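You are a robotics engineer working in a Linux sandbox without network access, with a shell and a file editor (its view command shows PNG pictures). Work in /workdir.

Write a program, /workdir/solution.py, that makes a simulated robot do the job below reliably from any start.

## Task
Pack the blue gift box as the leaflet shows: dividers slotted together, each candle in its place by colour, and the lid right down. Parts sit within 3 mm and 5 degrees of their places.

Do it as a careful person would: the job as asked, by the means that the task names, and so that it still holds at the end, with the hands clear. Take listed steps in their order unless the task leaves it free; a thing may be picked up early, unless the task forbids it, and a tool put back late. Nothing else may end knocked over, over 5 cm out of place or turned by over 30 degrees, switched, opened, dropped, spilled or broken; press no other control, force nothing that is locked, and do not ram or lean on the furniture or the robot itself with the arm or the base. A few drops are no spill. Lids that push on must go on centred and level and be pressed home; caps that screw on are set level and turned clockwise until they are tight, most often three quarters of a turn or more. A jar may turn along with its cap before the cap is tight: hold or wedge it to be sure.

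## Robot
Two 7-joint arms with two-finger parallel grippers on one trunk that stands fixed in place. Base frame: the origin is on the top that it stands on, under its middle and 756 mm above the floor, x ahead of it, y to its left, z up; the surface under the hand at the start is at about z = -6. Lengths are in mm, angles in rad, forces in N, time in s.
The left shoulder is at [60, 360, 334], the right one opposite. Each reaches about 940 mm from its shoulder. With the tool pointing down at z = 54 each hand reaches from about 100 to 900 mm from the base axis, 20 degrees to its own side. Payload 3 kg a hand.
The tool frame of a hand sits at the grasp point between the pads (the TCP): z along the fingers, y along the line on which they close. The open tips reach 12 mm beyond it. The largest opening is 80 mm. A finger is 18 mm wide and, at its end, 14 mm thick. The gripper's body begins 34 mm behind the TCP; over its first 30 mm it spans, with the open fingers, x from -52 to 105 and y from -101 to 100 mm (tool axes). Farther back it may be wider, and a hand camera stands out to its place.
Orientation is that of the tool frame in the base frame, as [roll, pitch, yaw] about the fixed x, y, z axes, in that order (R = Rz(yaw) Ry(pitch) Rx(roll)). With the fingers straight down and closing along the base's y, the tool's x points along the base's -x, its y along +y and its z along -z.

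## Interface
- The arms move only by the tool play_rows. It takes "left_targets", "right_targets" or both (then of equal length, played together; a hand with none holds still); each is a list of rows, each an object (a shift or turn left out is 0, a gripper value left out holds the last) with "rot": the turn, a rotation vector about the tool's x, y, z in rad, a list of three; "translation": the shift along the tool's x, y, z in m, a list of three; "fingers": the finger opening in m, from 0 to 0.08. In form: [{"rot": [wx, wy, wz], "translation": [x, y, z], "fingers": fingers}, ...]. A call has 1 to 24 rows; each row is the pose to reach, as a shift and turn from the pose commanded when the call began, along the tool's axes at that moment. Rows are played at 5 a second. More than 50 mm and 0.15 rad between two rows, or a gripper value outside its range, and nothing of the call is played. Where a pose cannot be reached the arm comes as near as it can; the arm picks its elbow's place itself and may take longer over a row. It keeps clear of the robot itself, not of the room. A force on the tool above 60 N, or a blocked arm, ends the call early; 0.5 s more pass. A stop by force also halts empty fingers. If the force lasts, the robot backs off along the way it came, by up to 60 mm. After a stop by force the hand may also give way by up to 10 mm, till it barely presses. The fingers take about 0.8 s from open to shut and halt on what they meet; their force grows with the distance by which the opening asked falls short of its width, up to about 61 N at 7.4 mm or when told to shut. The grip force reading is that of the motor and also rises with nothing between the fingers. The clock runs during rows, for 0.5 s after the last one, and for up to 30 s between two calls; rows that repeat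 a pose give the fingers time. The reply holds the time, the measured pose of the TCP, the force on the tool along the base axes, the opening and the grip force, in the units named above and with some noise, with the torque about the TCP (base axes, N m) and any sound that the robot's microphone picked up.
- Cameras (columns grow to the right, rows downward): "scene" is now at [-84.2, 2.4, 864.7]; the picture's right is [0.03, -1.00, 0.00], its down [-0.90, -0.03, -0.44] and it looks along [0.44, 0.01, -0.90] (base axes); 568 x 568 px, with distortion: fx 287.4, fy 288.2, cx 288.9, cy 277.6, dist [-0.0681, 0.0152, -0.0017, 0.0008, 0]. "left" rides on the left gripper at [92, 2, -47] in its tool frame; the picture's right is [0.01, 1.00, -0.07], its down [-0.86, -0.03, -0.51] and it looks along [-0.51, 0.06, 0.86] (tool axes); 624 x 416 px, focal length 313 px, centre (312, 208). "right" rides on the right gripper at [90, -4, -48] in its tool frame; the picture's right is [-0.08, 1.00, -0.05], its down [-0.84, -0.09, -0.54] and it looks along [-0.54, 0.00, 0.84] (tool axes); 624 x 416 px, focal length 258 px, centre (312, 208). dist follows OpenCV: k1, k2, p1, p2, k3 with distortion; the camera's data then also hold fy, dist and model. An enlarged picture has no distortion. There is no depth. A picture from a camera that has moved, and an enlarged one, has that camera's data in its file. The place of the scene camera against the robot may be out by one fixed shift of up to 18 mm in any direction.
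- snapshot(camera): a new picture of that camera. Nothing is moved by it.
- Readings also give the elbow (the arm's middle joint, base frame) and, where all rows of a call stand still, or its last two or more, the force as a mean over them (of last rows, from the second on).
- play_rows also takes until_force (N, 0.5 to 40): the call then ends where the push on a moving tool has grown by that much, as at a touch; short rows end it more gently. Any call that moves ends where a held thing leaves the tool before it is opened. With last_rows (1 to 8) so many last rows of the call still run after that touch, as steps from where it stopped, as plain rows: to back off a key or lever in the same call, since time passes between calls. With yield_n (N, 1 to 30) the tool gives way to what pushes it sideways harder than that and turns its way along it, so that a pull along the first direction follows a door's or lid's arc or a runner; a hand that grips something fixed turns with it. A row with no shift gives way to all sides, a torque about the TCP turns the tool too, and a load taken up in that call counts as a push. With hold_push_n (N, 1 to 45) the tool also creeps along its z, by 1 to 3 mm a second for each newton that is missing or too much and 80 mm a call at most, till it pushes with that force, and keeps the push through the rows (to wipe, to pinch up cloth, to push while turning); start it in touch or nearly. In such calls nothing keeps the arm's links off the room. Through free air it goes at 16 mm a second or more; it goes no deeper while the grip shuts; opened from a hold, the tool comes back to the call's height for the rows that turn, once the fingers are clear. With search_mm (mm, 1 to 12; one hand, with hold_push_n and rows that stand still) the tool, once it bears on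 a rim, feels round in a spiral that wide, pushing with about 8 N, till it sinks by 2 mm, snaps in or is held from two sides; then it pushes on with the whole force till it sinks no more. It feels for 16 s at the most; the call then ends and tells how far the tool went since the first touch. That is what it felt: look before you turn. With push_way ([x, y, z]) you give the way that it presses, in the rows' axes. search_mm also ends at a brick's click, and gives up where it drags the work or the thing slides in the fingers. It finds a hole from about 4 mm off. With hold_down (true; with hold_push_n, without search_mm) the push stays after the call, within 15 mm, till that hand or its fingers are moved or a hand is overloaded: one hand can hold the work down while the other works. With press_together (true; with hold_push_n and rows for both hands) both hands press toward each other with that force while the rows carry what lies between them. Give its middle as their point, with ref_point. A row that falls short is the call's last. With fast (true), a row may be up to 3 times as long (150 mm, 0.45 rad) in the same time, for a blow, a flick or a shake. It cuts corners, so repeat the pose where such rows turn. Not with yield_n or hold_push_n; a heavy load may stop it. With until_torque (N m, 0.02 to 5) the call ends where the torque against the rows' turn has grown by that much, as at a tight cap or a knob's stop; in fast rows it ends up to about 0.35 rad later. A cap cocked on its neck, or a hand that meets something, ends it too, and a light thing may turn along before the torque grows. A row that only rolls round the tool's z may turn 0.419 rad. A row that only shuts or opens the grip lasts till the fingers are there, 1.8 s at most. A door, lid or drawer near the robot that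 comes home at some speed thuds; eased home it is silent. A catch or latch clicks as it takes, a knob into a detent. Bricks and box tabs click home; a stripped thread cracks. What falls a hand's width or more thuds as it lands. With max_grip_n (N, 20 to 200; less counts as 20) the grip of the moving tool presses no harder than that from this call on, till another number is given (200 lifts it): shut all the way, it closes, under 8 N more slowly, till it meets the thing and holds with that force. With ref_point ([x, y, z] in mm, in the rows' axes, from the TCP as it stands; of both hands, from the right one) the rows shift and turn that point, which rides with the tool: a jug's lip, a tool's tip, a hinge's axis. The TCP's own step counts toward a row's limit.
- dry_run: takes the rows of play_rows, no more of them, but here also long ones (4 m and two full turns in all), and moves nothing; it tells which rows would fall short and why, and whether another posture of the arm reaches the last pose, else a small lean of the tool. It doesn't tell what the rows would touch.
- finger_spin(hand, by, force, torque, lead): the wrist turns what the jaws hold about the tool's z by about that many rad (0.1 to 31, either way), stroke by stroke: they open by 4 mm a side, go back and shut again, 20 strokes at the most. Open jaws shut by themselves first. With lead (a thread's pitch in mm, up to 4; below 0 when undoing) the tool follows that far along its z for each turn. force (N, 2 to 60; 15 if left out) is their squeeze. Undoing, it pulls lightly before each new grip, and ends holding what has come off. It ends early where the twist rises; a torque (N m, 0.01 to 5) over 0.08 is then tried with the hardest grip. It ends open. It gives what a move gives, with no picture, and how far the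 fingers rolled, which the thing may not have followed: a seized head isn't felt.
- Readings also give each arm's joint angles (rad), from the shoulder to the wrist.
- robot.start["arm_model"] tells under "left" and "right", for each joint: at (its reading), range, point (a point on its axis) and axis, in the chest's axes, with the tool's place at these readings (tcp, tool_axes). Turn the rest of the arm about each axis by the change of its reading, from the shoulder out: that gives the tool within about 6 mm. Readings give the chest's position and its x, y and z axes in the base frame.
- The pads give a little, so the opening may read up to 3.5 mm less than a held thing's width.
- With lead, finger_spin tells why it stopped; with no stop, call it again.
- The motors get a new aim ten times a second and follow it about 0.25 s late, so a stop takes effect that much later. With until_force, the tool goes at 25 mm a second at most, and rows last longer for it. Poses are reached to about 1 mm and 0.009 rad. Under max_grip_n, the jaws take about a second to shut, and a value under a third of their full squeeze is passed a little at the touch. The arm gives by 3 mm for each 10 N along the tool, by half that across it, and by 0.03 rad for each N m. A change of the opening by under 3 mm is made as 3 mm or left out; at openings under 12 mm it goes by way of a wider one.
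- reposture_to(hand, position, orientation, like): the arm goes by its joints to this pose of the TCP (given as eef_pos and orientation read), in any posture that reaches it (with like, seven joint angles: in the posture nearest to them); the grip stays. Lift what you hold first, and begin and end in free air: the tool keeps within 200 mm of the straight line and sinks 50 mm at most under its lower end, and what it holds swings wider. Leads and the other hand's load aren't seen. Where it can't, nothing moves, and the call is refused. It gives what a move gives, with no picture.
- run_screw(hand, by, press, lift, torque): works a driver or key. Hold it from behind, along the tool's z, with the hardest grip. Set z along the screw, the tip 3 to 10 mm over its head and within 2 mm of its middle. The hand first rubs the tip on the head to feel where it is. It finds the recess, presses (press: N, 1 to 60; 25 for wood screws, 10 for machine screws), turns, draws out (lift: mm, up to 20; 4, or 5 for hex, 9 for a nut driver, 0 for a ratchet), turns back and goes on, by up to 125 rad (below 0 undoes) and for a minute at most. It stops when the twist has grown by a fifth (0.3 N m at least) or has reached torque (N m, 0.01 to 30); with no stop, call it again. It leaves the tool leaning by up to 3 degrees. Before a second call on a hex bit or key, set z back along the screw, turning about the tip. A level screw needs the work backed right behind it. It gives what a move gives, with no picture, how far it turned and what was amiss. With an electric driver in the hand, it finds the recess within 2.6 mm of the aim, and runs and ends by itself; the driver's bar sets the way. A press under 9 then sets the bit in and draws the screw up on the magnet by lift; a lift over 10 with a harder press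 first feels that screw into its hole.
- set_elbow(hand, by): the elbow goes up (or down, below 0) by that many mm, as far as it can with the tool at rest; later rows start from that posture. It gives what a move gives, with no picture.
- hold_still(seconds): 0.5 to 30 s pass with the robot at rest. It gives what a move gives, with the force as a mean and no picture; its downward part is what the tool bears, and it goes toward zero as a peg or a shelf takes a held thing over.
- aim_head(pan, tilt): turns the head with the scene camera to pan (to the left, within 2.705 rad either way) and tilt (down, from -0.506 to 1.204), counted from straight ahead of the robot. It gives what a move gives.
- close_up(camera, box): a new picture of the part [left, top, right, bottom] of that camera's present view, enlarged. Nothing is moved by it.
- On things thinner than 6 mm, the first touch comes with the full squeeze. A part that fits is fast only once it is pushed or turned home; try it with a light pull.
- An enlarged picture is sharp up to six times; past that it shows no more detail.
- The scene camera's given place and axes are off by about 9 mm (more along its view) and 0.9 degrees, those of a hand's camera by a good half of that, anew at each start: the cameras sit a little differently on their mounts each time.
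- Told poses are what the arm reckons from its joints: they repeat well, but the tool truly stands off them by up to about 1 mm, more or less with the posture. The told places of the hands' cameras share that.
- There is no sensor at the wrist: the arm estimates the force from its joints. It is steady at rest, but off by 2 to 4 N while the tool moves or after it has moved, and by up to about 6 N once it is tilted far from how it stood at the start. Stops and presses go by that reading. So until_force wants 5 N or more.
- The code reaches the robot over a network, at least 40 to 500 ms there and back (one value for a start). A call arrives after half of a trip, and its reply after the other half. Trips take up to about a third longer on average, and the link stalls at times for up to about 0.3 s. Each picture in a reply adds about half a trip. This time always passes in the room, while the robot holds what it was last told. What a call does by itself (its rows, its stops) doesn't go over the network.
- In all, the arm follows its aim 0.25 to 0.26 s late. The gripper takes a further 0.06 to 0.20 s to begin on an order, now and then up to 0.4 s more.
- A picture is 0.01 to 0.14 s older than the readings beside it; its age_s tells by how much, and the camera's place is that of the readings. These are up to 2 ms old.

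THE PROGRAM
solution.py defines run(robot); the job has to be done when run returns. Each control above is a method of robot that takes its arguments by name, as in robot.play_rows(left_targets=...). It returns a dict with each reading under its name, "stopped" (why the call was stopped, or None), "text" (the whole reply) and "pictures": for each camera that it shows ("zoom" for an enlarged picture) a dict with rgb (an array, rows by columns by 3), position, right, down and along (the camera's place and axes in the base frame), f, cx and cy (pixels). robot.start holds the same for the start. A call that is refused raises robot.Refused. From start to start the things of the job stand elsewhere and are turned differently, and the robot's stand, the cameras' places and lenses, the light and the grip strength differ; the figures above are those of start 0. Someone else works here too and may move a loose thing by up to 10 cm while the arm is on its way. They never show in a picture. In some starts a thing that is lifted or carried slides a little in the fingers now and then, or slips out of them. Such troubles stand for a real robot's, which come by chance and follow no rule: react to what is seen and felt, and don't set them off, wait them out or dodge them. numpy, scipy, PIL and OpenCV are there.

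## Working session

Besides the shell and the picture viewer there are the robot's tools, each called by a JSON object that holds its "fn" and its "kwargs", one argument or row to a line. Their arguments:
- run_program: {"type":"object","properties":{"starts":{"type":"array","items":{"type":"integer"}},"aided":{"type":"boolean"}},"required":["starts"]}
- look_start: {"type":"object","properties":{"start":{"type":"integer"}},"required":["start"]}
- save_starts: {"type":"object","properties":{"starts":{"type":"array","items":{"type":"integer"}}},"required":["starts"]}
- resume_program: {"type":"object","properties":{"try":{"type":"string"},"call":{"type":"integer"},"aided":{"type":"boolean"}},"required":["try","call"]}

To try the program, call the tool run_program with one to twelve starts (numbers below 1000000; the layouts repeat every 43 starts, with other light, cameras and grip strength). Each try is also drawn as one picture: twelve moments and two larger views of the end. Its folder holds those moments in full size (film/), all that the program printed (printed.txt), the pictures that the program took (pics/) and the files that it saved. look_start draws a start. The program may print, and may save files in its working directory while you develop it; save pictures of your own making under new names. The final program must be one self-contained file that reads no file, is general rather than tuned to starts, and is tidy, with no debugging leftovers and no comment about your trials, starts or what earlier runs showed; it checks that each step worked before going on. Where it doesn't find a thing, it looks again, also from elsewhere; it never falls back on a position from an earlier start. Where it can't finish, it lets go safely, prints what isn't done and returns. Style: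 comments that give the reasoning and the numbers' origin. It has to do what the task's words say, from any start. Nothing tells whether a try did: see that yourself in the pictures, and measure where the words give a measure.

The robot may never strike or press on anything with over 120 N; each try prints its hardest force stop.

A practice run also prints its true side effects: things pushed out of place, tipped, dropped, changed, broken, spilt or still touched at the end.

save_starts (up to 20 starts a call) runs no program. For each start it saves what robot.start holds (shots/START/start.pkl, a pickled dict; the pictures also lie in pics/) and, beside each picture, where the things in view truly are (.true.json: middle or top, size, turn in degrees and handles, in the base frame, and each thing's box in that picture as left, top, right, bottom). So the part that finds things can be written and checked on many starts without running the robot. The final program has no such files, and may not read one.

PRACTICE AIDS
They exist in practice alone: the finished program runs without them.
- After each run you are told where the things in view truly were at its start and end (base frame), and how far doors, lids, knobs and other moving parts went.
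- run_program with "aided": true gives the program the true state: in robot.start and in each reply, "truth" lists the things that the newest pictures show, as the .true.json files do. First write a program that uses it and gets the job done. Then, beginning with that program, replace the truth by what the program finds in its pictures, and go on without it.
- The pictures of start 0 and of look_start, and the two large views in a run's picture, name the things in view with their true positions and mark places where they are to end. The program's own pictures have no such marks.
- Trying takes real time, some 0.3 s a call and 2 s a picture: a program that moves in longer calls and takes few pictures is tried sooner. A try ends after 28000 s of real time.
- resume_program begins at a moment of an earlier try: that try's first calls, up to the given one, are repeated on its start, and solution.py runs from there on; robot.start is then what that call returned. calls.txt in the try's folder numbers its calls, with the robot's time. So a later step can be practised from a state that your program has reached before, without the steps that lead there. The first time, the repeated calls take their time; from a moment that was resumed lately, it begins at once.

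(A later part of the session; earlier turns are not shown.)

```bash
cd /workdir && sed -n 400,720p dev/p6_job.py
```

```text
                self.calibrated.append(arm)
                self.park(arm)
        for thing in bench.known(bench.box):
            thing.trust = 0.0  # they were placed by cameras that weren't yet calibrated
        self.search(lambda: all(thing.trust for thing in bench.things if thing.shape not in DIVIDERS))
        for thing in (bench.rack, bench.lid, bench.leaflet):
            if not thing.trust:
                raise Trouble(f"the {thing.shape.name} wasn't found")
        colours = self.read_leaflet()
        bench.fill_rack()
        bench.find_board()
        for arm in self.arms:
            view = bench.look("scene", list(itertools.product(*bench.half(arm.side).T, [bench.height])))
            for thing in bench.known(bench.box, bench.leaflet):
                if not thing.holder and arm.side * thing.middle[1] > 0:
                    bench.refit(view, thing, 4)
        self.missing = {thing for thing in bench.things if not thing.trust}
        cells = itertools.product((0.5, -0.5), (-1, 0, 1))
        self.steps = [Step(2, LONG, 0, 0, FLOOR), *(Step(3, SHORT, x, 0, FLOOR, np.pi / 2) for x in (-0.5, 0.5)),
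                      *(Step(4, CANDLES[colour], x, y, FLOOR) for colour, (y, x) in zip(colours, cells)),
                      Step(5, LID, 0, 0, LEDGE)]

    # Taking

    def sight(self, arm, part, whole):
        """Measures a part with the camera of the hand that is coming for it; in a whole picture,
        its neighbours too. Returns how far it is from where it was thought to be."""
        bench, before = self.bench, part.corners
        thing = part.holder or part
        view = bench.look(arm.name, None if whole else margin(thing.corners, 12))
        if not bench.refit(view, thing, 10 if whole else 4):
            bench.lose(thing)
            return np.inf
        if whole:
            for other in bench.known(thing, bench.leaflet):
                if not other.holder and np.linalg.norm(other.middle - part.middle) < 160:
                    bench.refit(view, other, 8)
            bench.review(view, around(part.middle, 150))
        return np.linalg.norm(part.corners - before, axis=1).max()

    def take(self, part, reach):
        """Picks a part up and lifts it to carrying height."""
        arm, bench = reach.arm, self.bench
        grip = inv(part.frame) @ reach.frame @ reach.grip.tool
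        arm.fingers(reach.opening)
        with arm.trying(part.frame @ grip):
            self.go(arm, backed(part.frame @ grip, HOVER), reach.posture)
        # The first look corrects the scene camera's guess, the second shows whether it has been moved since.
        for whole, allowed, nearer in ((True, 20, 40), (False, 6, 25)):
            with arm.trying(part.frame @ grip):
                if self.sight(arm, part, whole) > allowed:
                    raise Trouble(f"the {part.shape.name} isn't where it was")
            tool = part.frame @ grip
            if arm.hand_room(tool, bench.solids(part), reach.opening) < -1:
                raise Trouble(f"there is no room for that grip on the {part.shape.name}")
            with arm.trying(tool):
                if not arm.reaches(tool):
                    raise Trouble(f"the {arm.name} arm can't reach the {part.shape.name} that way")
                arm.creep(backed(tool, nearer))
        with arm.trying(tool):
            arm.creep(tool)
            if part.shape in DIVIDERS and reach.grip.width > 2:  # its edges are caught only right at the ground
                arm.line(backed(tool, -8), 1, until_force=6)
            arm.fingers(0, max_grip_n=reach.grip.force)
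            arm.take_hold(part, reach.grip.width)
        arm.lift(bench.height + CARRY)

    def hand_over(self, give, take):
        """The other hand takes the part over in the air. The first lets go only when that holds."""
        bench, giver, taker, part = self.bench, give.arm, take.arm, give.arm.part
        grip = inv(give.frame) @ take.frame @ take.grip.tool
        self.go(giver, give.frame @ giver.grip, give.posture)
        taker.fingers(take.opening)
        taker.travel(backed(give.frame @ grip, HOVER), take.posture, bench.solids())
        try:
            for nearer in (40, 25):
                self.measure_held(giver, (taker.name, giver.name), part)
                if np.linalg.norm(untwist(inv(give.frame) @ part.frame)[3:]) > 0.3:
                    raise Trouble(f"the {part.shape.name} has swivelled in the fingers")
                taker.creep(backed(part.frame @ grip, nearer))
            taker.creep(part.frame @ grip)
            taker.fingers(0, max_grip_n=take.grip.force)
            if not taker.grips(take.grip.width):
                raise Trouble(f"the {taker.name} hand missed the {part.shape.name}")
        except Trouble:
            taker.fingers(take.opening)
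            taker.line(backed(give.frame @ grip, HOVER), 10)
            raise
        giver.let_go(give.opening, backed)
        taker.take_hold(part, take.grip.width)

    # Putting down

    def post_watch(self, part, put, keep_off=NO_SPHERES):
        """Sends the idle hand to where its camera sees the part go in, from low down and across
        the working hand's own line of sight. Returns whether it got there."""
        bench, watcher = self.bench, put.arm.other
        frame = raised(put.frame, 45)
        worker = carry_spheres(frame @ put.grip.tool, hand_spheres(put.opening, put.arm.mount))
        spots, hiders = carry(Thing(part.shape, frame).scaled, part.shape.rows[::3, :3]), bench.hiders(part)

        def worth(tool):
            eye = (tool @ watcher.mount)[:3, 3]
            across = abs(unit(eye - frame[:3, 3]) @ (frame @ put.grip.tool)[:3, 1])
            hidden = screened(worker, spots, eye) | cuts(hiders, spots, eye - spots)
            return min(0.7, across) * (1 - hidden.mean()) - np.linalg.norm((tool - watcher.tool)[:3, 3]) / 3000

        stands = (330, -0.5), (380, -0.35), (430, -0.5), (270, -0.4), (340, -0.15)  # distance and tilt
        tools = [watcher.looking(bench.box.middle + 30 * Z, -watcher.side * yaw, *stand)
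                 for stand in stands for yaw in np.arange(-0.2, 3.4, 0.25)]
        return self.go_to_any(watcher, sorted(tools, key=worth, reverse=True), np.r_[keep_off, put.arm.body(put.posture)])

    def look_at(self, cameras, *things):
        return [self.bench.look(camera, margin(np.vstack([thing.corners for thing in things]), 12)) for camera in cameras]

    def measure_held(self, arm, cameras, *in_view):
        """Measures how the part sits in the fingers: it can slide and swivel between their faces."""
        arm.check_hold()
        part, pinch = arm.part, arm.tool
        if isinstance(part.shape, Candle):  # the pads touch it abreast of its axis
            pinch[:3, 3] = carry(part.frame, Z * np.clip(arm.grip[2, 3], 5, WAX - 5))
        slips = [(side, swivel, drop) for side, swivel in ((0, 0), (0, 0.2), (0, -0.2), (6, 0), (-6, 0)) for drop in (0, 5, -4)]
        slips += [(0, way * swivel, 0) for swivel in np.arange(0.4, 1.9, 0.2) for way in (1, -1)]
        guesses = [raised(pinch, -drop) @ shift(side, 0, 0) @ turn(Y * swivel) @ inv(pinch) @ part.frame for side, swivel, drop in slips]
        if self.bench.measure(self.look_at(cameras, *in_view), part, guesses, pinch, [3, 0.7, 3, 0.01, 0.1, 0.01]) < GONE:
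            raise Trouble(f"it doesn't show how the {part.shape.name} sits in the fingers")
        arm.grip = inv(part.frame) @ arm.tool

    def lower(self, arm, frame, force, firmer=0):
        """Lowers the held part toward a frame, and returns how many mm it stays short. A stop by
        force makes the hand give way, so the last 4 mm are a plain push, against the arm's own
        spring of 0.3 mm for each newton."""
        arm.check_hold()
        home = raised(arm.aim, (frame - arm.part.frame)[2, 3])
        if not arm.line(raised(home, 4), 2, until_force=8 + firmer):
            arm.line(raised(home, -0.3 * (force + firmer)), 1.5)
        arm.check_hold()
        return (arm.part.frame - frame)[2, 3]

    def insert(self, put):
        """Brings the held part over its seat, lines it up by sight and pushes it home: a little
        more firmly at each new try."""
        arm, part, box = put.arm, put.arm.part, self.bench.box
        seat = inv(box.frame) @ put.frame
        step = min(self.due(), key=lambda step: np.linalg.norm((step.seat - seat)[:3, 3]))
        self.go(arm, raised(put.frame @ arm.grip, CARRY - seat[2, 3]), put.posture)
        arm.check_hold()
        cameras = arm.name, arm.other.name if self.post_watch(part, put) else "scene"
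        depth = RIM * part.scale - seat[2, 3]
        for height in (30, 5):
            arm.creep(raised(box.frame @ seat @ arm.grip, depth + height))
            self.measure_held(arm, cameras, part, box)
        # The lid has half a millimetre of play on the lip; the other parts have funnels or 3 mm.
        arm.settle(raised(box.frame @ seat @ arm.grip, depth + 4), 0.25 if part.shape is LID else 0.5)
        force = 25 if part.shape is LID else 7 if part.shape in DIVIDERS else 2
        self.insertions[part] += 1
        if self.lower(arm, box.frame @ seat, force, 4 * min(3, self.insertions[part] - 1)) > 3:
            raise Trouble(f"the {part.shape.name} caught on an edge")
        arm.let_go(put.opening)
        step.part, part.holder = part, box
        step.checked = self.miss(step, self.look_at(cameras, part, box)) < 0.7
        if [step.shape for step in self.due()] == [LID]:
            step.checked = False  # all candles get a close look before the lid hides them

    def miss(self, step, views):
        """How far a step's part is seen to be off its seat, as a share of the task's 3 mm and
        5 degrees; upward only 2 mm count as right down. Infinite if it doesn't show there."""
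        part, box = step.part, self.bench.box
        if self.bench.measure(views, part, [box.frame @ step.seat, part.frame], shift(*part.middle), [2, 2, 2, 0.03, 0.03, 0.05]) < GONE:
            return np.inf
        seat = box.frame @ step.seat
        off = part.middle - Thing(part.shape, seat).middle
        turned = min(Rotation.from_matrix((inv(seat) @ part.frame @ likenesses(part.shape))[:, :3, :3]).magnitude())
        if isinstance(part.shape, Candle):
            turned = np.hypot(*part.frame[:2, 2])
        print("miss", part.shape.name, off.round(1), np.degrees(turned).round(1))
        return max(np.hypot(*off[:2]) / 3, off[2] / 2, np.degrees(turned) / 5)

    def inspect(self, picture):
        """Looks closely at the parts of one of the leaflet's pictures. One that is near the limit
        is packed anew; after that, the measurement's own error of some 0.5 mm is allowed for."""
        views = self.look_round(self.bench.box, 30)
        for step in self.steps:
            if step.picture == picture and step.part:
                part, miss = step.part, self.miss(step, views)
                step.checked = miss < 0.7 + 0.15 * min(3, self.insertions[part])
                if not step.checked:
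                    print(f"Setback: the {part.shape.name} doesn't sit right.")
                    step.part, part.holder, part.trust = None, None, LIKELY * np.isfinite(miss)

    def set_down(self, arm):
        """Sets the held part down in a clearing, and lets go where it is felt to touch."""
        part = arm.part
        put = Planner(self.bench, part, []).rest(arm)
        with arm.trying(put.frame @ arm.grip):
            self.go(arm, raised(put.frame @ arm.grip, HOVER), put.posture)
            if not arm.reaches(put.frame @ arm.grip):
                raise Trouble(f"the {arm.name} arm can't reach the bench there")
            self.lower(arm, put.frame, 2)
        arm.let_go(put.opening)
        part.frame = put.frame

    # The whole

    def due(self):
        """The open steps of the leaflet's earliest picture that has any."""
        steps = [step for step in self.steps if not step.part]
        return [step for step in steps if step.picture == steps[0].picture]

    def seats(self, part):
        return [self.bench.box.frame @ step.seat for step in self.due() if step.shape is part.shape]

    def choose(self):
        """The part to pack next. The middle cells are filled first, while the fingers have room
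        there. Lying parts come late, when their neighbours are gone, and a stubborn one waits."""
        def rank(part):
            outer = min(abs(step.seat[0, 3]) for step in self.due() if step.shape is part.shape)
            return self.fetches[part] // 3, not part.trust, not part.upright, outer, part.middle[1] < 0, -part.middle[0]

        return min((thing for thing in self.bench.things if thing.holder is not self.bench.box and self.seats(thing)), key=rank)

    def fetch(self):
        """Takes a part that is due, and returns the arm that holds it."""
        part = self.choose()
        self.fetches[part] += 1
        if not (part.holder or part).trust:
            self.find(part.holder or part)
        if not part.holder and (self.fetches[part] > 1 or not part.upright) and not self.examine(part):
            raise Trouble(f"the {part.shape.name} isn't where it was")
        take, put = Planner(self.bench, part, self.seats(part)).fetch()
        if not take:
            raise Trouble(f"no grip on the {part.shape.name} is within reach")
        if put:
            self.post_watch(part, put, take.arm.body(take.posture))
        self.take(part, take)
        return take.arm

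    def deliver(self, arm):
        """Packs the held part. If its grip doesn't allow that, or has failed twice, it goes to the
        other hand, or failing that is set down for a new grip."""
        planner = Planner(self.bench, arm.part, self.seats(arm.part))
        arm.tries += 1
        if put := arm.tries <= 2 and planner.put(arm, Grip(0, arm.grip, arm.width), planner.seats, 0, 12):
            with arm.trying(put.frame @ arm.grip):
                self.insert(put)
        elif reaches := arm.tries <= 4 and planner.exchange(arm):
            with arm.other.trying(reaches[1].frame @ reaches[1].grip.tool):
                self.hand_over(*reaches)
            self.deliver(arm.other)
        else:
            self.set_down(arm)

    def advance(self):
        """Does the next thing. Whatever is lost is sought first, or the arms might run into it."""
        if not self.steps:
            return self.prepare()
        for thing in self.bench.things:
            if thing.trust:
                self.missing.discard(thing)
            elif thing is self.bench.box or thing not in self.missing:
                self.find(thing)
        for arm in self.arms:
            if arm.part:
                return self.deliver(arm)
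        for step in self.steps:
            if step.part and not step.checked:
                return self.inspect(step.picture)
        return self.deliver(self.fetch())

    def recover(self):
        """After a setback: notes what has left the fingers, and brings the hands into free air."""
        for arm in self.arms:
            with contextlib.suppress(Trouble):
                if arm.part:
                    arm.lift(self.bench.height + CARRY)
            with contextlib.suppress(Trouble):
                if not arm.part and arm.tool[2, 3] < self.bench.height + CARRY:
                    arm.fingers(min(80, arm.gap + 12))
                    arm.line(backed(arm.aim, HOVER), 10)

    def finish(self):
        """Puts down what a hand still holds, takes the hands away and reports."""
        for arm in self.arms * 3:
            if arm.part:
                with contextlib.suppress(Trouble):
                    self.set_down(arm)
                self.recover()
        with contextlib.suppress(Trouble):
            self.park_both()
        undone = [step.shape.name for step in self.steps if not step.checked]
        if undone or not self.steps:
            print(f"Not done: {', '.join(undone) or 'nothing is packed'}.")
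        else:
            print("Done: the box is packed and shut.")

    def work(self):
        for arm in self.arms:
            with contextlib.suppress(Trouble):
                self.withdraw(arm)
        most, rounds = 0, 0
        while rounds < TRIES and not (self.steps and all(step.checked for step in self.steps)):
            try:
                self.advance()
            except Trouble as trouble:
                print(f"Setback: {trouble}.")
                self.recover()
            done = sum(step.checked for step in self.steps)
            most, rounds = max(most, done), 0 if done > most else rounds + 1
        self.finish()


def run(robot):
    Packer(robot).work()
```

```bash
cd /workdir && cat dev/p3_sight.py dev/p4_parts.py
```

```text
# ------------------------------------------------------------------- sight
# Pictures are used as logarithms of their colours: a step across an edge is then the same
# under any exposure and colour cast. A tone says which way that step must go, seen from the
# edge's inner side.

LIGHT = np.array([1, 1, 1]) / 3
BLUE = np.array([-0.5, -0.5, 1])
PURPLE = np.array([0.5, -1, 0.5])
RED = np.array([1.0, -1, 0])
YELLOW = -BLUE
ANY = np.zeros(3)
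FAINTEST = 0.045  # the weakest step that counts as an edge: about three times the grain

# The materials' RED and BLUE tones, and how far light and shade may shift each of the two.
COLOURS = {"purple": (0.24, 0.22, 0.15, 0.18), "yellow": (0.16, -0.95, 0.18, 0.38),
           "cream": (0.05, -0.17, 0.13, 0.24), "blue": (-0.11, 0.26, 0.15, 0.17),
           "brown": (0.26, -0.50, 0.17, 0.32), "white": (0.02, 0.0, 0.13, 0.2)}


def likeness(log, colour):
    red, blue, red_range, blue_range = COLOURS[colour]
    return 1 / (1 + (((log @ RED - red) / red_range) ** 2 + ((log @ BLUE - blue) / blue_range) ** 2) ** 2)


def strength(rise, tone):
    """The size of a step in colour, counted the tone's way; with no tone, any way."""
    return np.where(tone.any(-1), (rise * tone).sum(-1),
                    0.7 * np.hypot(rise @ LIGHT, 1.5 * np.hypot(rise @ BLUE, rise @ RED)))


def cuts(solids, points, ways, begin=0.0):
    """Whether the lines from points along ways pass through a solid (pared by 0.15 mm, so that
    a thing does not hide its own edges)."""
    hit = np.zeros(len(points), bool)
    for planes in solids:
        height, rate = points @ planes[:, :3].T + planes[:, 3] + 0.15, ways @ planes[:, :3].T + 1e-12
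        at = -height / rate
        hit |= np.where(rate < 0, at, begin).max(1, initial=begin) < np.where(rate > 0, at, 1).min(1, initial=1)
    return hit


def screened(balls, points, eye):
    """Whether spheres stand between points and an eye."""
    ways, to_ball = eye - points, balls[:, :3] - points[:, None]
    along = np.clip((to_ball * ways[:, None]).sum(-1) / (ways ** 2).sum(-1)[:, None], 0, 1)
    return (np.linalg.norm(to_ball - along[..., None] * ways[:, None], axis=-1) < balls[:, 3] + 1).any(1)


def sample(image, pixels):
    return cv2.remap(image, np.clip(pixels, -1e4, 1e4).astype(np.float32), None, cv2.INTER_LINEAR,
                     borderMode=cv2.BORDER_REPLICATE)


class View:
    """A picture without distortion, its camera's pose, and the robot's spheres at that time."""

    def __init__(self, picture, correction, robot_spheres):
        self.told = told_pose(picture)
        self.frame = self.told @ correction
        gaps = np.linalg.norm(robot_spheres[:, :3] - self.eye, axis=1) - robot_spheres[:, 3]
        self.robot_spheres = robot_spheres[gaps > 10]  # all but the camera's own housing
        self.f, self.centre = picture["f"], np.array([picture["cx"], picture["cy"]]) - 0.5
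        self.size = np.array(np.shape(picture["rgb"])[1::-1])
        # The offset keeps the grain of dark places from passing for edges.
        self.log = np.log(cv2.GaussianBlur(np.asarray(picture["rgb"], np.float32), (0, 0), 0.7) + 25)

    @property
    def eye(self):
        return self.frame[:3, 3]

    def project(self, points):
        local = carry(inv(self.frame), points)
        return self.centre + self.f * local[..., :2] / np.maximum(local[..., 2:], 1)

    def grain(self, point):
        """The mm that a pixel spans at a point."""
        return np.linalg.norm(point - self.eye) / self.f

    def holds(self, pixels):
        return ((pixels > 3) & (pixels < self.size - 4)).all(-1)

    def shows(self, points, solids=()):
        return (self.holds(self.project(points)) & ~screened(self.robot_spheres, points, self.eye)
                & ~cuts(solids, points, self.eye - points))

    def colours(self, points):
        pixels = self.project(points)
        return sample(self.log, pixels.reshape(len(pixels), -1, 2)).reshape(np.shape(points))


def edge(a, b, inward, tone, outline=False, spacing=3.0):
    """Points on a straight edge, as rows: place, way along, way to the inner side, tone, and
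    whether it counts only where it is the thing's outline."""
    a, b = np.array(a, float), np.array(b, float)
    count = max(1, int(np.linalg.norm(b - a) / spacing))
    places = a + np.outer((np.arange(count) + 0.5) / count, b - a)
    return np.c_[places, np.tile(np.r_[unit(b - a), unit(inward), tone, outline], (count, 1))]


def mirrored(*edges):
    """Edges of one quarter, mirrored into all four."""
    rows = np.vstack(edges)
    return np.vstack([rows * np.r_[[x, y, 1] * 3, [1] * 4] for x in (1, -1) for y in (1, -1)])


def loop(x, y, z, inward, upward, tone, outline=False, spacing=3.0):
    """A level rectangle of edges with the half sides x and y."""
    return mirrored(edge([0, y, z], [x, y, z], [0, -inward, upward], tone, outline, spacing),
                    edge([x, 0, z], [x, y, z], [-inward, 0, upward], tone, outline, spacing))


def carry_edges(frame, rows):
    return np.c_[carry(frame, rows[:, :3]), rows[:, 3:6] @ frame[:3, :3].T, rows[:, 6:9] @ frame[:3, :3].T, rows[:, 9:]]


def facing_edges(thing, eye):
    """A thing's edges that it doesn't hide itself: their places in its own frame, and their rows
    in the base frame, with the inner side taken square to the line of sight."""
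    local = thing.edges(eye)
    rows, own = carry_edges(thing.scaled, local), thing.solids
    points, ways = rows[:, :3], eye - rows[:, :3]
    across = np.cross(rows[:, 3:6], unit(ways))
    keep = ~cuts(own, points, ways) & (np.linalg.norm(across, axis=1) > 0.2)
    rows[:, 6:9] = unit(across) * np.where((across * rows[:, 6:9]).sum(1, keepdims=True) < 0, -1, 1)
    keep &= ~((rows[:, 12] > 0) & cuts(own, points - 0.6 * rows[:, 6:9], ways, begin=-1.0))
    return local[keep, :3], rows[keep]


def trace(view, thing, hiders, reach):
    """Seeks a thing's visible edges within `reach` mm of where its pose puts them. Returns
    the edge points (thing's frame), the pixels found, their normals, and which were found."""
    local, rows = facing_edges(thing, view.eye)
    keep = view.shows(rows[:, :3], hiders)
    if keep.sum() < 3:
        return np.zeros((0, 3)), np.zeros((0, 2)), np.zeros((0, 2)), np.zeros(0, bool)
    points, along, across, tone = np.split(rows[keep, :12], 4, axis=1)
    pixels = view.project(points)
    tangent = unit(view.project(points + along) - pixels)
    normal = tangent[:, ::-1] * [1, -1]
    per_mm = ((view.project(points + across) - pixels) * normal).sum(1, keepdims=True)
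    normal, per_mm = normal * np.sign(per_mm), abs(per_mm)
    ticks = np.arange(-20, 21)
    stride = np.maximum(0.6, reach * per_mm / 16)
    line = pixels[:, None] + (stride * ticks)[..., None] * normal[:, None]
    profile = np.mean([sample(view.log, line + (k * per_mm * tangent)[:, None])
                       for k in (-1, -0.5, 0, 0.5, 1)], axis=0)
    step = strength(4 * ndimage.gaussian_filter1d(profile, 1.0, axis=1, order=1), tone[:, None])
    off = abs(stride * ticks / per_mm) / reach
    peak = (step >= np.roll(step, 1, 1)) & (step > np.roll(step, -1, 1)) & (off <= 1) & (step > FAINTEST)
    # Of several steps the nearer one wins, unless it is much the weaker.
    best = np.where(peak, np.sqrt(np.clip(step, 0, 0.4)) * (1 - 0.6 * off), -1).argmax(1).clip(1, 39)
    # A logarithm draws an edge toward its dark side, so its middle is taken on the plain values.
    plain = np.maximum(step, 0) * np.exp(profile @ LIGHT)
    weight = (plain * np.exp(-0.5 * ((ticks - ticks[best, None]) / 2.0) ** 2)) ** 2 + 1e-12
    found = (weight @ ticks / weight.sum(1))[:, None] * stride
    return local[keep], pixels + found * normal, normal / per_mm, peak.any(1)


def misses(view, thing, traced):
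    """How far each edge point lies from the edge that was found for it, in mm."""
    points, pixels, normals, _ = traced
    return ((view.project(carry(thing.scaled, points)) - pixels) * normals).sum(1)


def support(views, thing, hiders=()):
    """The share of a thing's visible edge points that have an edge under them; nought where
    its colour is wrong, and None where less than a third of it is in sight."""
    hits, shades, seen = [], [], 0
    for view in views:
        near = max(0.7, 1.2 * view.grain(thing.middle))
        traced = trace(view, thing, hiders, 2 * near)
        if not len(traced[0]):
            continue
        normal = 1.3 * unit(traced[2])
        ways = np.stack([normal, normal[:, ::-1] * [1, -1]])
        across, along = strength(sample(view.log, traced[1] + ways) - sample(view.log, traced[1] - ways), ANY)
        runs_right = along < 0.4 * across + FAINTEST / 5
        hits += list(traced[3] & runs_right & (abs(misses(view, thing, traced)) < near))
        seen += len(traced[0]) / len(facing_edges(thing, view.eye)[0])
        for colour, spots in thing.shape.patches.items():
            spots = carry(thing.scaled, spots)
            shades += list(likeness(view.colours(spots), colour)[view.shows(spots, hiders)])
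    if seen < 1 / 3:
        return None
    return 0.0 if shades and np.mean(shades) < 0.3 else float(np.mean(hits))


def solve(pairs, traces, setter, spread, x, reach):
    """One robust least-squares step from x toward laying things' edges on the traced ones."""
    def errors(values):
        setter(values)
        return np.concatenate([misses(*pair, traced)[traced[3]] for pair, traced in zip(pairs, traces)])

    miss, move = errors(x), np.zeros(len(x))
    slopes = np.array([errors(x + 1e-3 * nudge) - miss for nudge in np.diag(spread)]).T / 1e-3
    for tolerance in reach * np.geomspace(0.6, 0.15, 6):
        # Neighbouring points err alike, so each counts as a tenth of a measurement.
        weight = 0.1 / tolerance ** 2 / (1 + ((miss + slopes @ move) / tolerance) ** 2) ** 1.5
        move = -np.linalg.solve((slopes.T * weight) @ slopes + np.eye(len(x)), (slopes.T * weight) @ miss + x / spread)
    setter(x + move * spread)
    return x + move * spread


def adjust(pairs, setter, spread, reach, hiders=lambda thing: (), x=None):
    """Fits things to views. `setter(x)` moves things or cameras by the numbers x, which are
    expected within `spread` of zero. Edges are sought within `reach` mm, then ever nearer."""
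    x = np.zeros(len(spread)) if x is None else x
    finest = max(1.0, 2 * min(view.grain(thing.middle) for view, thing in pairs))
    reach = max(reach, finest)
    for reach in np.geomspace(reach, finest, 2 + int(2.5 * np.log(reach / finest))):
        setter(x)
        traces = [trace(view, thing, hiders(thing), reach) for view, thing in pairs]
        x = solve(pairs, traces, setter, np.array(spread, float), x, reach)
    return x


def fit(views, thing, hiders, reach, lean=1e-4, rise=12):
    """Fits one thing, which may lean by about `lean` rad and stand `rise` mm higher or lower.
    Returns its support."""
    begin, middle = thing.frame, thing.middle

    def setter(x):
        thing.frame = about(middle, twist(x)) @ begin

    adjust([(view, thing) for view in views], setter, [2 * reach, 2 * reach, rise, lean, lean, 0.3], reach, lambda _: hiders)
    return support(views, thing, hiders)


class Chart:
    """A view redrawn from above, at any level. A thing's level edges look the same there
    wherever it stands, so one stencil can be slid over the whole zone (lowest and highest x, y)."""

    def __init__(self, view, zone, cell, border):
        self.view, self.cell, self.pad = view, cell, int(border / cell) + 2
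        axes = [np.arange(low - self.pad * cell, high + self.pad * cell, cell) for low, high in np.transpose(zone)]
        self.grid = np.stack(np.meshgrid(*axes, 0, indexing="ij"), -1)[:, :, 0]
        self.middle = self.grid.mean((0, 1))
        self.soft = cv2.GaussianBlur(view.log, (0, 0), 0.4 * cell / view.grain(self.middle))
        self.level, self.edge_map, self.colour_map = map(functools.cache, (self.level, self.edge_map, self.colour_map))

    def level(self, z):
        pixels = self.view.project(self.grid + Z * z)
        image = sample(self.soft, pixels)
        slopes = [cv2.Sobel(image, -1, *order) / 4 for order in ((0, 1), (1, 0))]
        return image, slopes, self.view.holds(pixels)

    def edge_map(self, z, tone, sector):
        _, (dx, dy), inside = self.level(z)
        c, s = float(np.cos(sector * np.pi / 8)), float(np.sin(sector * np.pi / 8))
        tones = np.float32([tone] if any(tone) else [0.7 * LIGHT, BLUE, RED])
        across, along = (cv2.transform(rise, tones) for rise in (c * dx + s * dy, c * dy - s * dx))
        if not any(tone):
            across, along = (np.sqrt(np.einsum("ijk,ijk->ij", rise, rise)) for rise in (across, along))
        return cv2.dilate(np.clip((across - 1.5 * abs(along)) / 0.1, 0, 1) * inside, np.ones((2, 2)))

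    def colour_map(self, z, colour):
        image, _, inside = self.level(z)
        return np.float32(likeness(image, colour) * inside)

    def window(self, image, offset):
        i, j = self.pad + np.round(offset[:2] / self.cell).astype(int)
        return image[i:len(image) + i - 2 * self.pad, j:image.shape[1] + j - 2 * self.pad]

    def guesses(self, shape, level, tip, turns):
        """(score, pose) of the places where a shape may be that is tipped over by an angle, has
        its foot at a level and is turned by any angle between the two `turns`."""
        rest, best, yaws = shift(0, 0, level) @ shape.tipped(tip), 0, 0
        turns = np.arange(*turns, min(0.27, 2 * self.cell / shape.radius))
        for yaw in turns[:1] if isinstance(shape, Candle) and not tip else turns:
            thing = Thing(shape, flat(*self.middle, yaw) @ rest)
            rows = facing_edges(thing, self.view.eye)[1]
            # Steep edges, and those at the foot of a small thing, change with its place in the zone.
            rows = rows[(abs(rows[:, 5]) < 0.6) & ((rows[:, 2] > thing.middle[2] - 12) | (shape is LEAFLET))]
            edges = []
            for row in rows[::1 + len(rows) // 60]:
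                sector = round(np.arctan2(row[7], row[6]) * 8 / np.pi) % (16 if row[9:12].any() else 8)
                edges.append(self.window(self.edge_map(5 * round(row[2] / 5), tuple(row[9:12]), sector), row[:3] - self.middle))
            shades = [self.window(self.colour_map(10 * round(spot[2] / 10), colour), spot - self.middle)
                      for colour, spots in shape.patches.items() for spot in carry(thing.scaled, spots)] or [1]
            score = sum(edges) / len(edges) * np.sqrt(sum(shades) / len(shades))
            best, yaws = np.maximum(best, score), np.where(score > best, yaw, yaws)
        smooth = cv2.GaussianBlur(best, (0, 0), 0.6)
        tops = np.argwhere((smooth == cv2.dilate(smooth, np.ones((9, 9)))) & (best > 0.2))
        places = self.window(self.grid, np.zeros(2))
        return [(best[i, j], flat(*places[i, j], yaws[i, j]) @ rest) for i, j in tops]

    def things(self, shape, level, tips, turns):
        """The guesses for several tips, the likeliest first."""
        guesses = [guess for tip in tips for guess in self.guesses(shape, level, tip, turns)]
        return [Thing(shape, frame) for _, frame in sorted(guesses, key=lambda guess: -guess[0])]


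# ------------------------------------------------------------------- parts
# The sizes are those of a set whose box is 148.5 mm long, measured from pictures. A set may be
# some percent larger or smaller; its scale is measured on the box. Each part's frame has its
# origin under its middle, x along its length and z up.

BOARD = 10.8                           # thickness of the two boards on the bench
FLOOR, LEDGE, RIM = 2.3, 20.8, 34.1    # heights in the box; the lid comes down on the ledge
PITCH = 46.8                           # from one cell of the box to the next
CARD = 30.9                            # height of a divider, which is 2 mm thick
WAX_RADIUS, WAX = 19.5, 48.3           # a candle's radius and its height without the wick
LID_TOP = 43.4


class Shape:
    """What a kind of thing looks like. It is sought with its foot `level` mm over the bench,
    tipped over by one of the `tips` and turned by any angle between the two `turns`. Its `marks`
    are thin lines that tell its top from its foot."""

    def __init__(self, name, solids, bounds, edges, patches, count=1, level=0, tips=(0,), turns=(0, np.pi), marks=()):
        self.name, self.solids, self.rows, self.patches = name, solids, np.vstack(edges), patches
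        self.count, self.level, self.tips, self.turns, self.marks = count, level, tips, turns, marks
        self.low, self.high = np.array(bounds, float)
        self.hull = block(*bounds)
        self.corners = np.array(list(itertools.product(*zip(*bounds))), float)
        self.radius = np.linalg.norm(self.high - self.low) / 2

    def edges(self, eye):
        return self.rows

    def tipped(self, angle):
        """Its pose when tipped over sideways, with its lowest point and its middle at the origin."""
        corners = carry(turn(X * angle), self.corners * Thing.set_scale)
        return shift(*-corners.mean(0)[:2], -corners[:, 2].min()) @ turn(X * angle)

    def upended(self):
        """The move that swaps its top and its foot."""
        return shift(0, 0, self.high[2] * Thing.set_scale) @ turn(X * np.pi)


class Thing:
    """A shape at a pose. `trust` is the support that it had when last seen, nought if it is lost.
    A thing in the rack, in the box or in a hand has that as its `holder`."""
    set_scale = 1.0

    def __init__(self, shape, frame=np.eye(4)):
        self.shape, self.frame = shape, frame
        self.trust, self.holder = 0.0, None
        self.lodged = False  # whether its height was measured, so that it need not rest on the ground

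    @property
    def scale(self):
        return 1.0 if self.shape is LEAFLET else self.set_scale

    @property
    def scaled(self):
        return self.frame * ([self.scale] * 3 + [1])

    @property
    def middle(self):
        return self.corners.mean(0)

    @property
    def corners(self):
        return carry(self.scaled, self.shape.corners)

    @property
    def solids(self):
        return moved(self.frame, [planes * [1, 1, 1, self.scale] for planes in self.shape.solids])

    @property
    def spheres(self):
        """Spheres over it, in its own frame."""
        low, high = self.shape.low * self.scale, self.shape.high * self.scale
        radius = max(8, min(high - low) / 2)
        rows = [np.linspace(min(a + radius, (a + b) / 2), max(b - radius, (a + b) / 2), int(np.ceil((b - a) / radius / 1.5)))
                for a, b in zip(low, high)]
        return spheres(*rows, radius * 1.15)

    @property
    def foot(self):
        return carry(self.scaled, self.shape.rows[:, :3] if isinstance(self.shape, Candle) else self.shape.corners)[:, 2].min()

    @property
    def upright(self):
        return self.frame[2, 2] > 0.8

    @property
    def hull(self):
        return self.shape.hull * [1, 1, 1, self.scale] @ inv(self.frame)

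    def edges(self, eye):
        """Its edges in its own frame. A loose divider may lie on wood, so any step counts there."""
        rows = self.shape.edges(carry(np.linalg.inv(self.scaled), eye))
        return rows * ([1] * 9 + [0] * 3 + [1]) if self.shape in DIVIDERS and not self.holder else rows


def make_box():
    """A blue tray with a cream liner that stands out of it as a lip, bevelled at its top."""
    x, y, lip_x, lip_y, bevel, top_x, top_y, in_x, in_y = 74.25, 50.87, 71.4, 48.05, 32.3, 71.0, 47.6, 69.1, 45.7
    walls = [block([in_x, -y, 0], [x, y, LEDGE]), block([in_x, -top_y, 0], [top_x + 0.1, top_y, RIM]),
             block([-x, in_y, 0], [x, y, LEDGE]), block([-top_x, in_y, 0], [top_x, top_y + 0.1, RIM]),
             block([64.5, -4.5, 0], [in_x, 4.5, RIM])]  # the pair of ribs that guides the long divider
    return Shape("box", [block([-x, -y, 0], [x, y, FLOOR])] + walls + moved(turn(Z * np.pi), walls),
                 ([-x, -y, 0], [x, y, RIM]),
                 [loop(x, y, 0, 1, 1, BLUE, True), loop(x, y, LEDGE, 1, -1, BLUE, True),
                  mirrored(edge([x, y, 0], [x, y, LEDGE], [-1, -1, 0], BLUE, True)),
                  loop(lip_x, lip_y, LEDGE, 1, 1, LIGHT), loop(lip_x, lip_y, bevel, 1, 1, LIGHT),
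                  loop(top_x, top_y, RIM, 1, 0, LIGHT), loop(in_x, in_y, RIM, -1, 0, LIGHT),
                  loop(in_x, in_y, FLOOR, 1, 0, LIGHT)], {})


def make_lid():
    """Blue, with a crossed yellow ribbon 16 mm wide and a bow along its length."""
    x, y, top, ribbon = 74.25, 50.8, LID_TOP, 8
    return Shape("lid", [block([-x, -y, 0], [x, y, top]), block([-44, -9, top], [44, 9, top + 20])],
                 ([-x, -y, 0], [x, y, top]),
                 [loop(x, y, 0, 1, 1, BLUE, True), loop(x, y, top, 1, -1, BLUE, True),
                  mirrored(edge([x, y, 0], [x, y, top], [-1, -1, 0], BLUE, True),
                           edge([46, ribbon, top], [x, ribbon, top], -Y, YELLOW),
                           edge([ribbon, 11, top], [ribbon, y, top], -X, YELLOW),
                           edge([x, ribbon, 0], [x, ribbon, top], -Y, YELLOW),
                           edge([ribbon, y, 0], [ribbon, y, top], -X, YELLOW))],
                 {"blue": list(itertools.product([-45, 45], [-32, 32], [top]))}, level=BOARD)


def make_divider(name, count, half, slot):
    """A card with cut corners. The long one has two slots from above, `slot` mm from its middle;
    the short one has one from below. Each slot goes half way."""
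    brown = YELLOW / 2 + RED / 2
    low, high = (CARD / 2, CARD - 3) if slot else (3, CARD / 2)
    stretches = {CARD: [(0, slot - 4), (slot + 4, half - 3)] if slot else [(0, half - 3)],
                 0: [(0 if slot else 4, half - 3)]}
    edges = [edge([half, 1, 3], [half, 1, CARD - 3], [-1, -1, 0], brown, True, 2)]
    edges += [edge([a, 1, z], [b, 1, z], [0, -1, -1 if z else 1], brown, True)
              for z, spans in stretches.items() for a, b in spans]
    edges += [edge([x, 0, z], [x, 0.2, z], [-1, 0, np.sign(CARD / 2 - z)], brown, True, 0.1)  # corners, seen edge-on
              for x, z in ((half, 3), (half - 3, 0), (half, CARD - 3), (half - 3, CARD))]
    edges += [edge([slot + side * 1.3, 1, low], [slot + side * 1.3, 1, high], [side, -1, 0], brown, True)
              for side in ((-1, 1) if slot else (1,))]
    return Shape(name, [block([-half, -1, 0], [half, 1, CARD])], ([-half, -1, 0], [half, 1, CARD]),
                 [mirrored(*edges)], {"brown": list(itertools.product([-35, -12, 12, 35], [0], [20]))},
                 count, BOARD, (0, np.pi / 2),
                 marks=[np.linspace([x, y, low + 2], [x, y, high - 2], 5) for x in {slot, -slot} for y in (1, -1)])


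def make_rack():
    """The block in whose three grooves the dividers stand, on the near half of a dark board."""
    bounds = [-82, -58, 0], [82, 58, 11.3]
    return Shape("rack", [block(*bounds), block([-128, -177, -BOARD], [128, 100, 0])], bounds,
                 [loop(82, 58, 11.3, 1, 0, LIGHT + RED)],
                 {"brown": list(itertools.product([-65, 65], [-45, -20, 20], [11.3]))}, level=BOARD)


def make_board():
    """The pale wooden board that the lid lies on. Its sides may each be a tenth longer or shorter."""
    return Shape("board", [], ([-136, -133, 0], [136, 133, BOARD]), [loop(136, 133, BOARD, 1, 0, RED / 2, spacing=8)], {})


class Candle(Shape):
    def __init__(self, colour, tone):
        self.tone = tone
        angles = np.arange(36) * np.pi / 18
        out = np.c_[np.cos(angles), np.sin(angles), 0 * angles]
        rings = [np.c_[out * WAX_RADIUS + Z * z, np.cross(Z, out), -out, np.zeros((36, 4))] for z in (0.8, WAX)]
        super().__init__(f"{colour} candle", [drum(WAX_RADIUS - 0.35, 0.8, WAX), drum(1, WAX, WAX + 6)],
                         ([-WAX_RADIUS, -WAX_RADIUS, 0], [WAX_RADIUS, WAX_RADIUS, WAX]), rings,
                         {colour: [(0, y, z) for y in (-7, 7) for z in (10, 27, 44)]},
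                         2, BOARD / 2, (0, np.pi / 2), marks=[np.outer(WAX + np.arange(2.5, 6.6), Z)])
        self.hull = drum(WAX_RADIUS, 0, WAX)

    def edges(self, eye):
        """Its two rims, and the two lines along which the eye's sight grazes its side."""
        bearing, half = np.arctan2(eye[1], eye[0]), np.arccos(WAX_RADIUS / max(np.hypot(*eye[:2]), WAX_RADIUS))
        sides = [WAX_RADIUS * np.array([np.cos(a), np.sin(a), 0]) for a in (bearing - half, bearing + half)]
        rings = self.rows.copy()
        side_shows = ((eye - rings[:, :3]) * rings[:, 6:9]).sum(1) < 0
        end_shows = (eye[2] - rings[:, 2]) * (rings[:, 2] - WAX / 2) > 0
        rings[side_shows != end_shows, 9:12] = self.tone
        rings[:, 8] = np.sign(WAX / 2 - rings[:, 2])
        return np.vstack([rings] + [edge(side + 2 * Z, side + (WAX - 2) * Z, -side, self.tone) for side in sides])


# The leaflet is an A3 sheet on an easel. SHEET takes its own frame (x to the right from its
# middle, y up from its lower edge) into that of the easel, whose base is 193 mm deep.
SHEET = shift(0, -100, 11) @ turn(X * np.radians(58.7))


def make_leaflet():
    easel = np.r_[block([-210, -100, 0], [210, 96, 264]), moved(SHEET, [np.array([[0, 0, 1, 0]])])[0]]
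    shape = Shape("leaflet", [easel], ([-210, -100, 0], [210, 96, 266]),
                  [carry_edges(SHEET @ shift(0, 148.5, 0), loop(210, 148.5, 0, 1, 0, LIGHT, spacing=10)),
                   carry_edges(SHEET @ shift(124, 63, 0), loop(68, 46.5, 0, 1, 0, -LIGHT, spacing=10))],
                  {"blue": carry(SHEET, [[85, 40, 0], [160, 40, 0], [85, 92, 0], [160, 92, 0], [-70, 55, 0], [-10, 42, 0]]),
                   "white": carry(SHEET, [[100, 282, 0], [180, 282, 0], [-165, 232, 0]])},
                  turns=(-np.pi / 2 - 0.8, -np.pi / 2 + 0.8))  # it faces the robot
    shape.hull = easel
    return shape


BOX, LID, RACK, LID_BOARD, LEAFLET = make_box(), make_lid(), make_rack(), make_board(), make_leaflet()
DIVIDERS = LONG, SHORT = make_divider("long divider", 1, 68.35, PITCH / 2), make_divider("short divider", 2, 45.0, 0)
CANDLES = {"purple": Candle("purple", PURPLE), "yellow": Candle("yellow", YELLOW), "cream": Candle("cream", ANY)}
GROOVES = 43.3, 0.0, -43.3  # where the long divider and the two short ones stand across the rack
```

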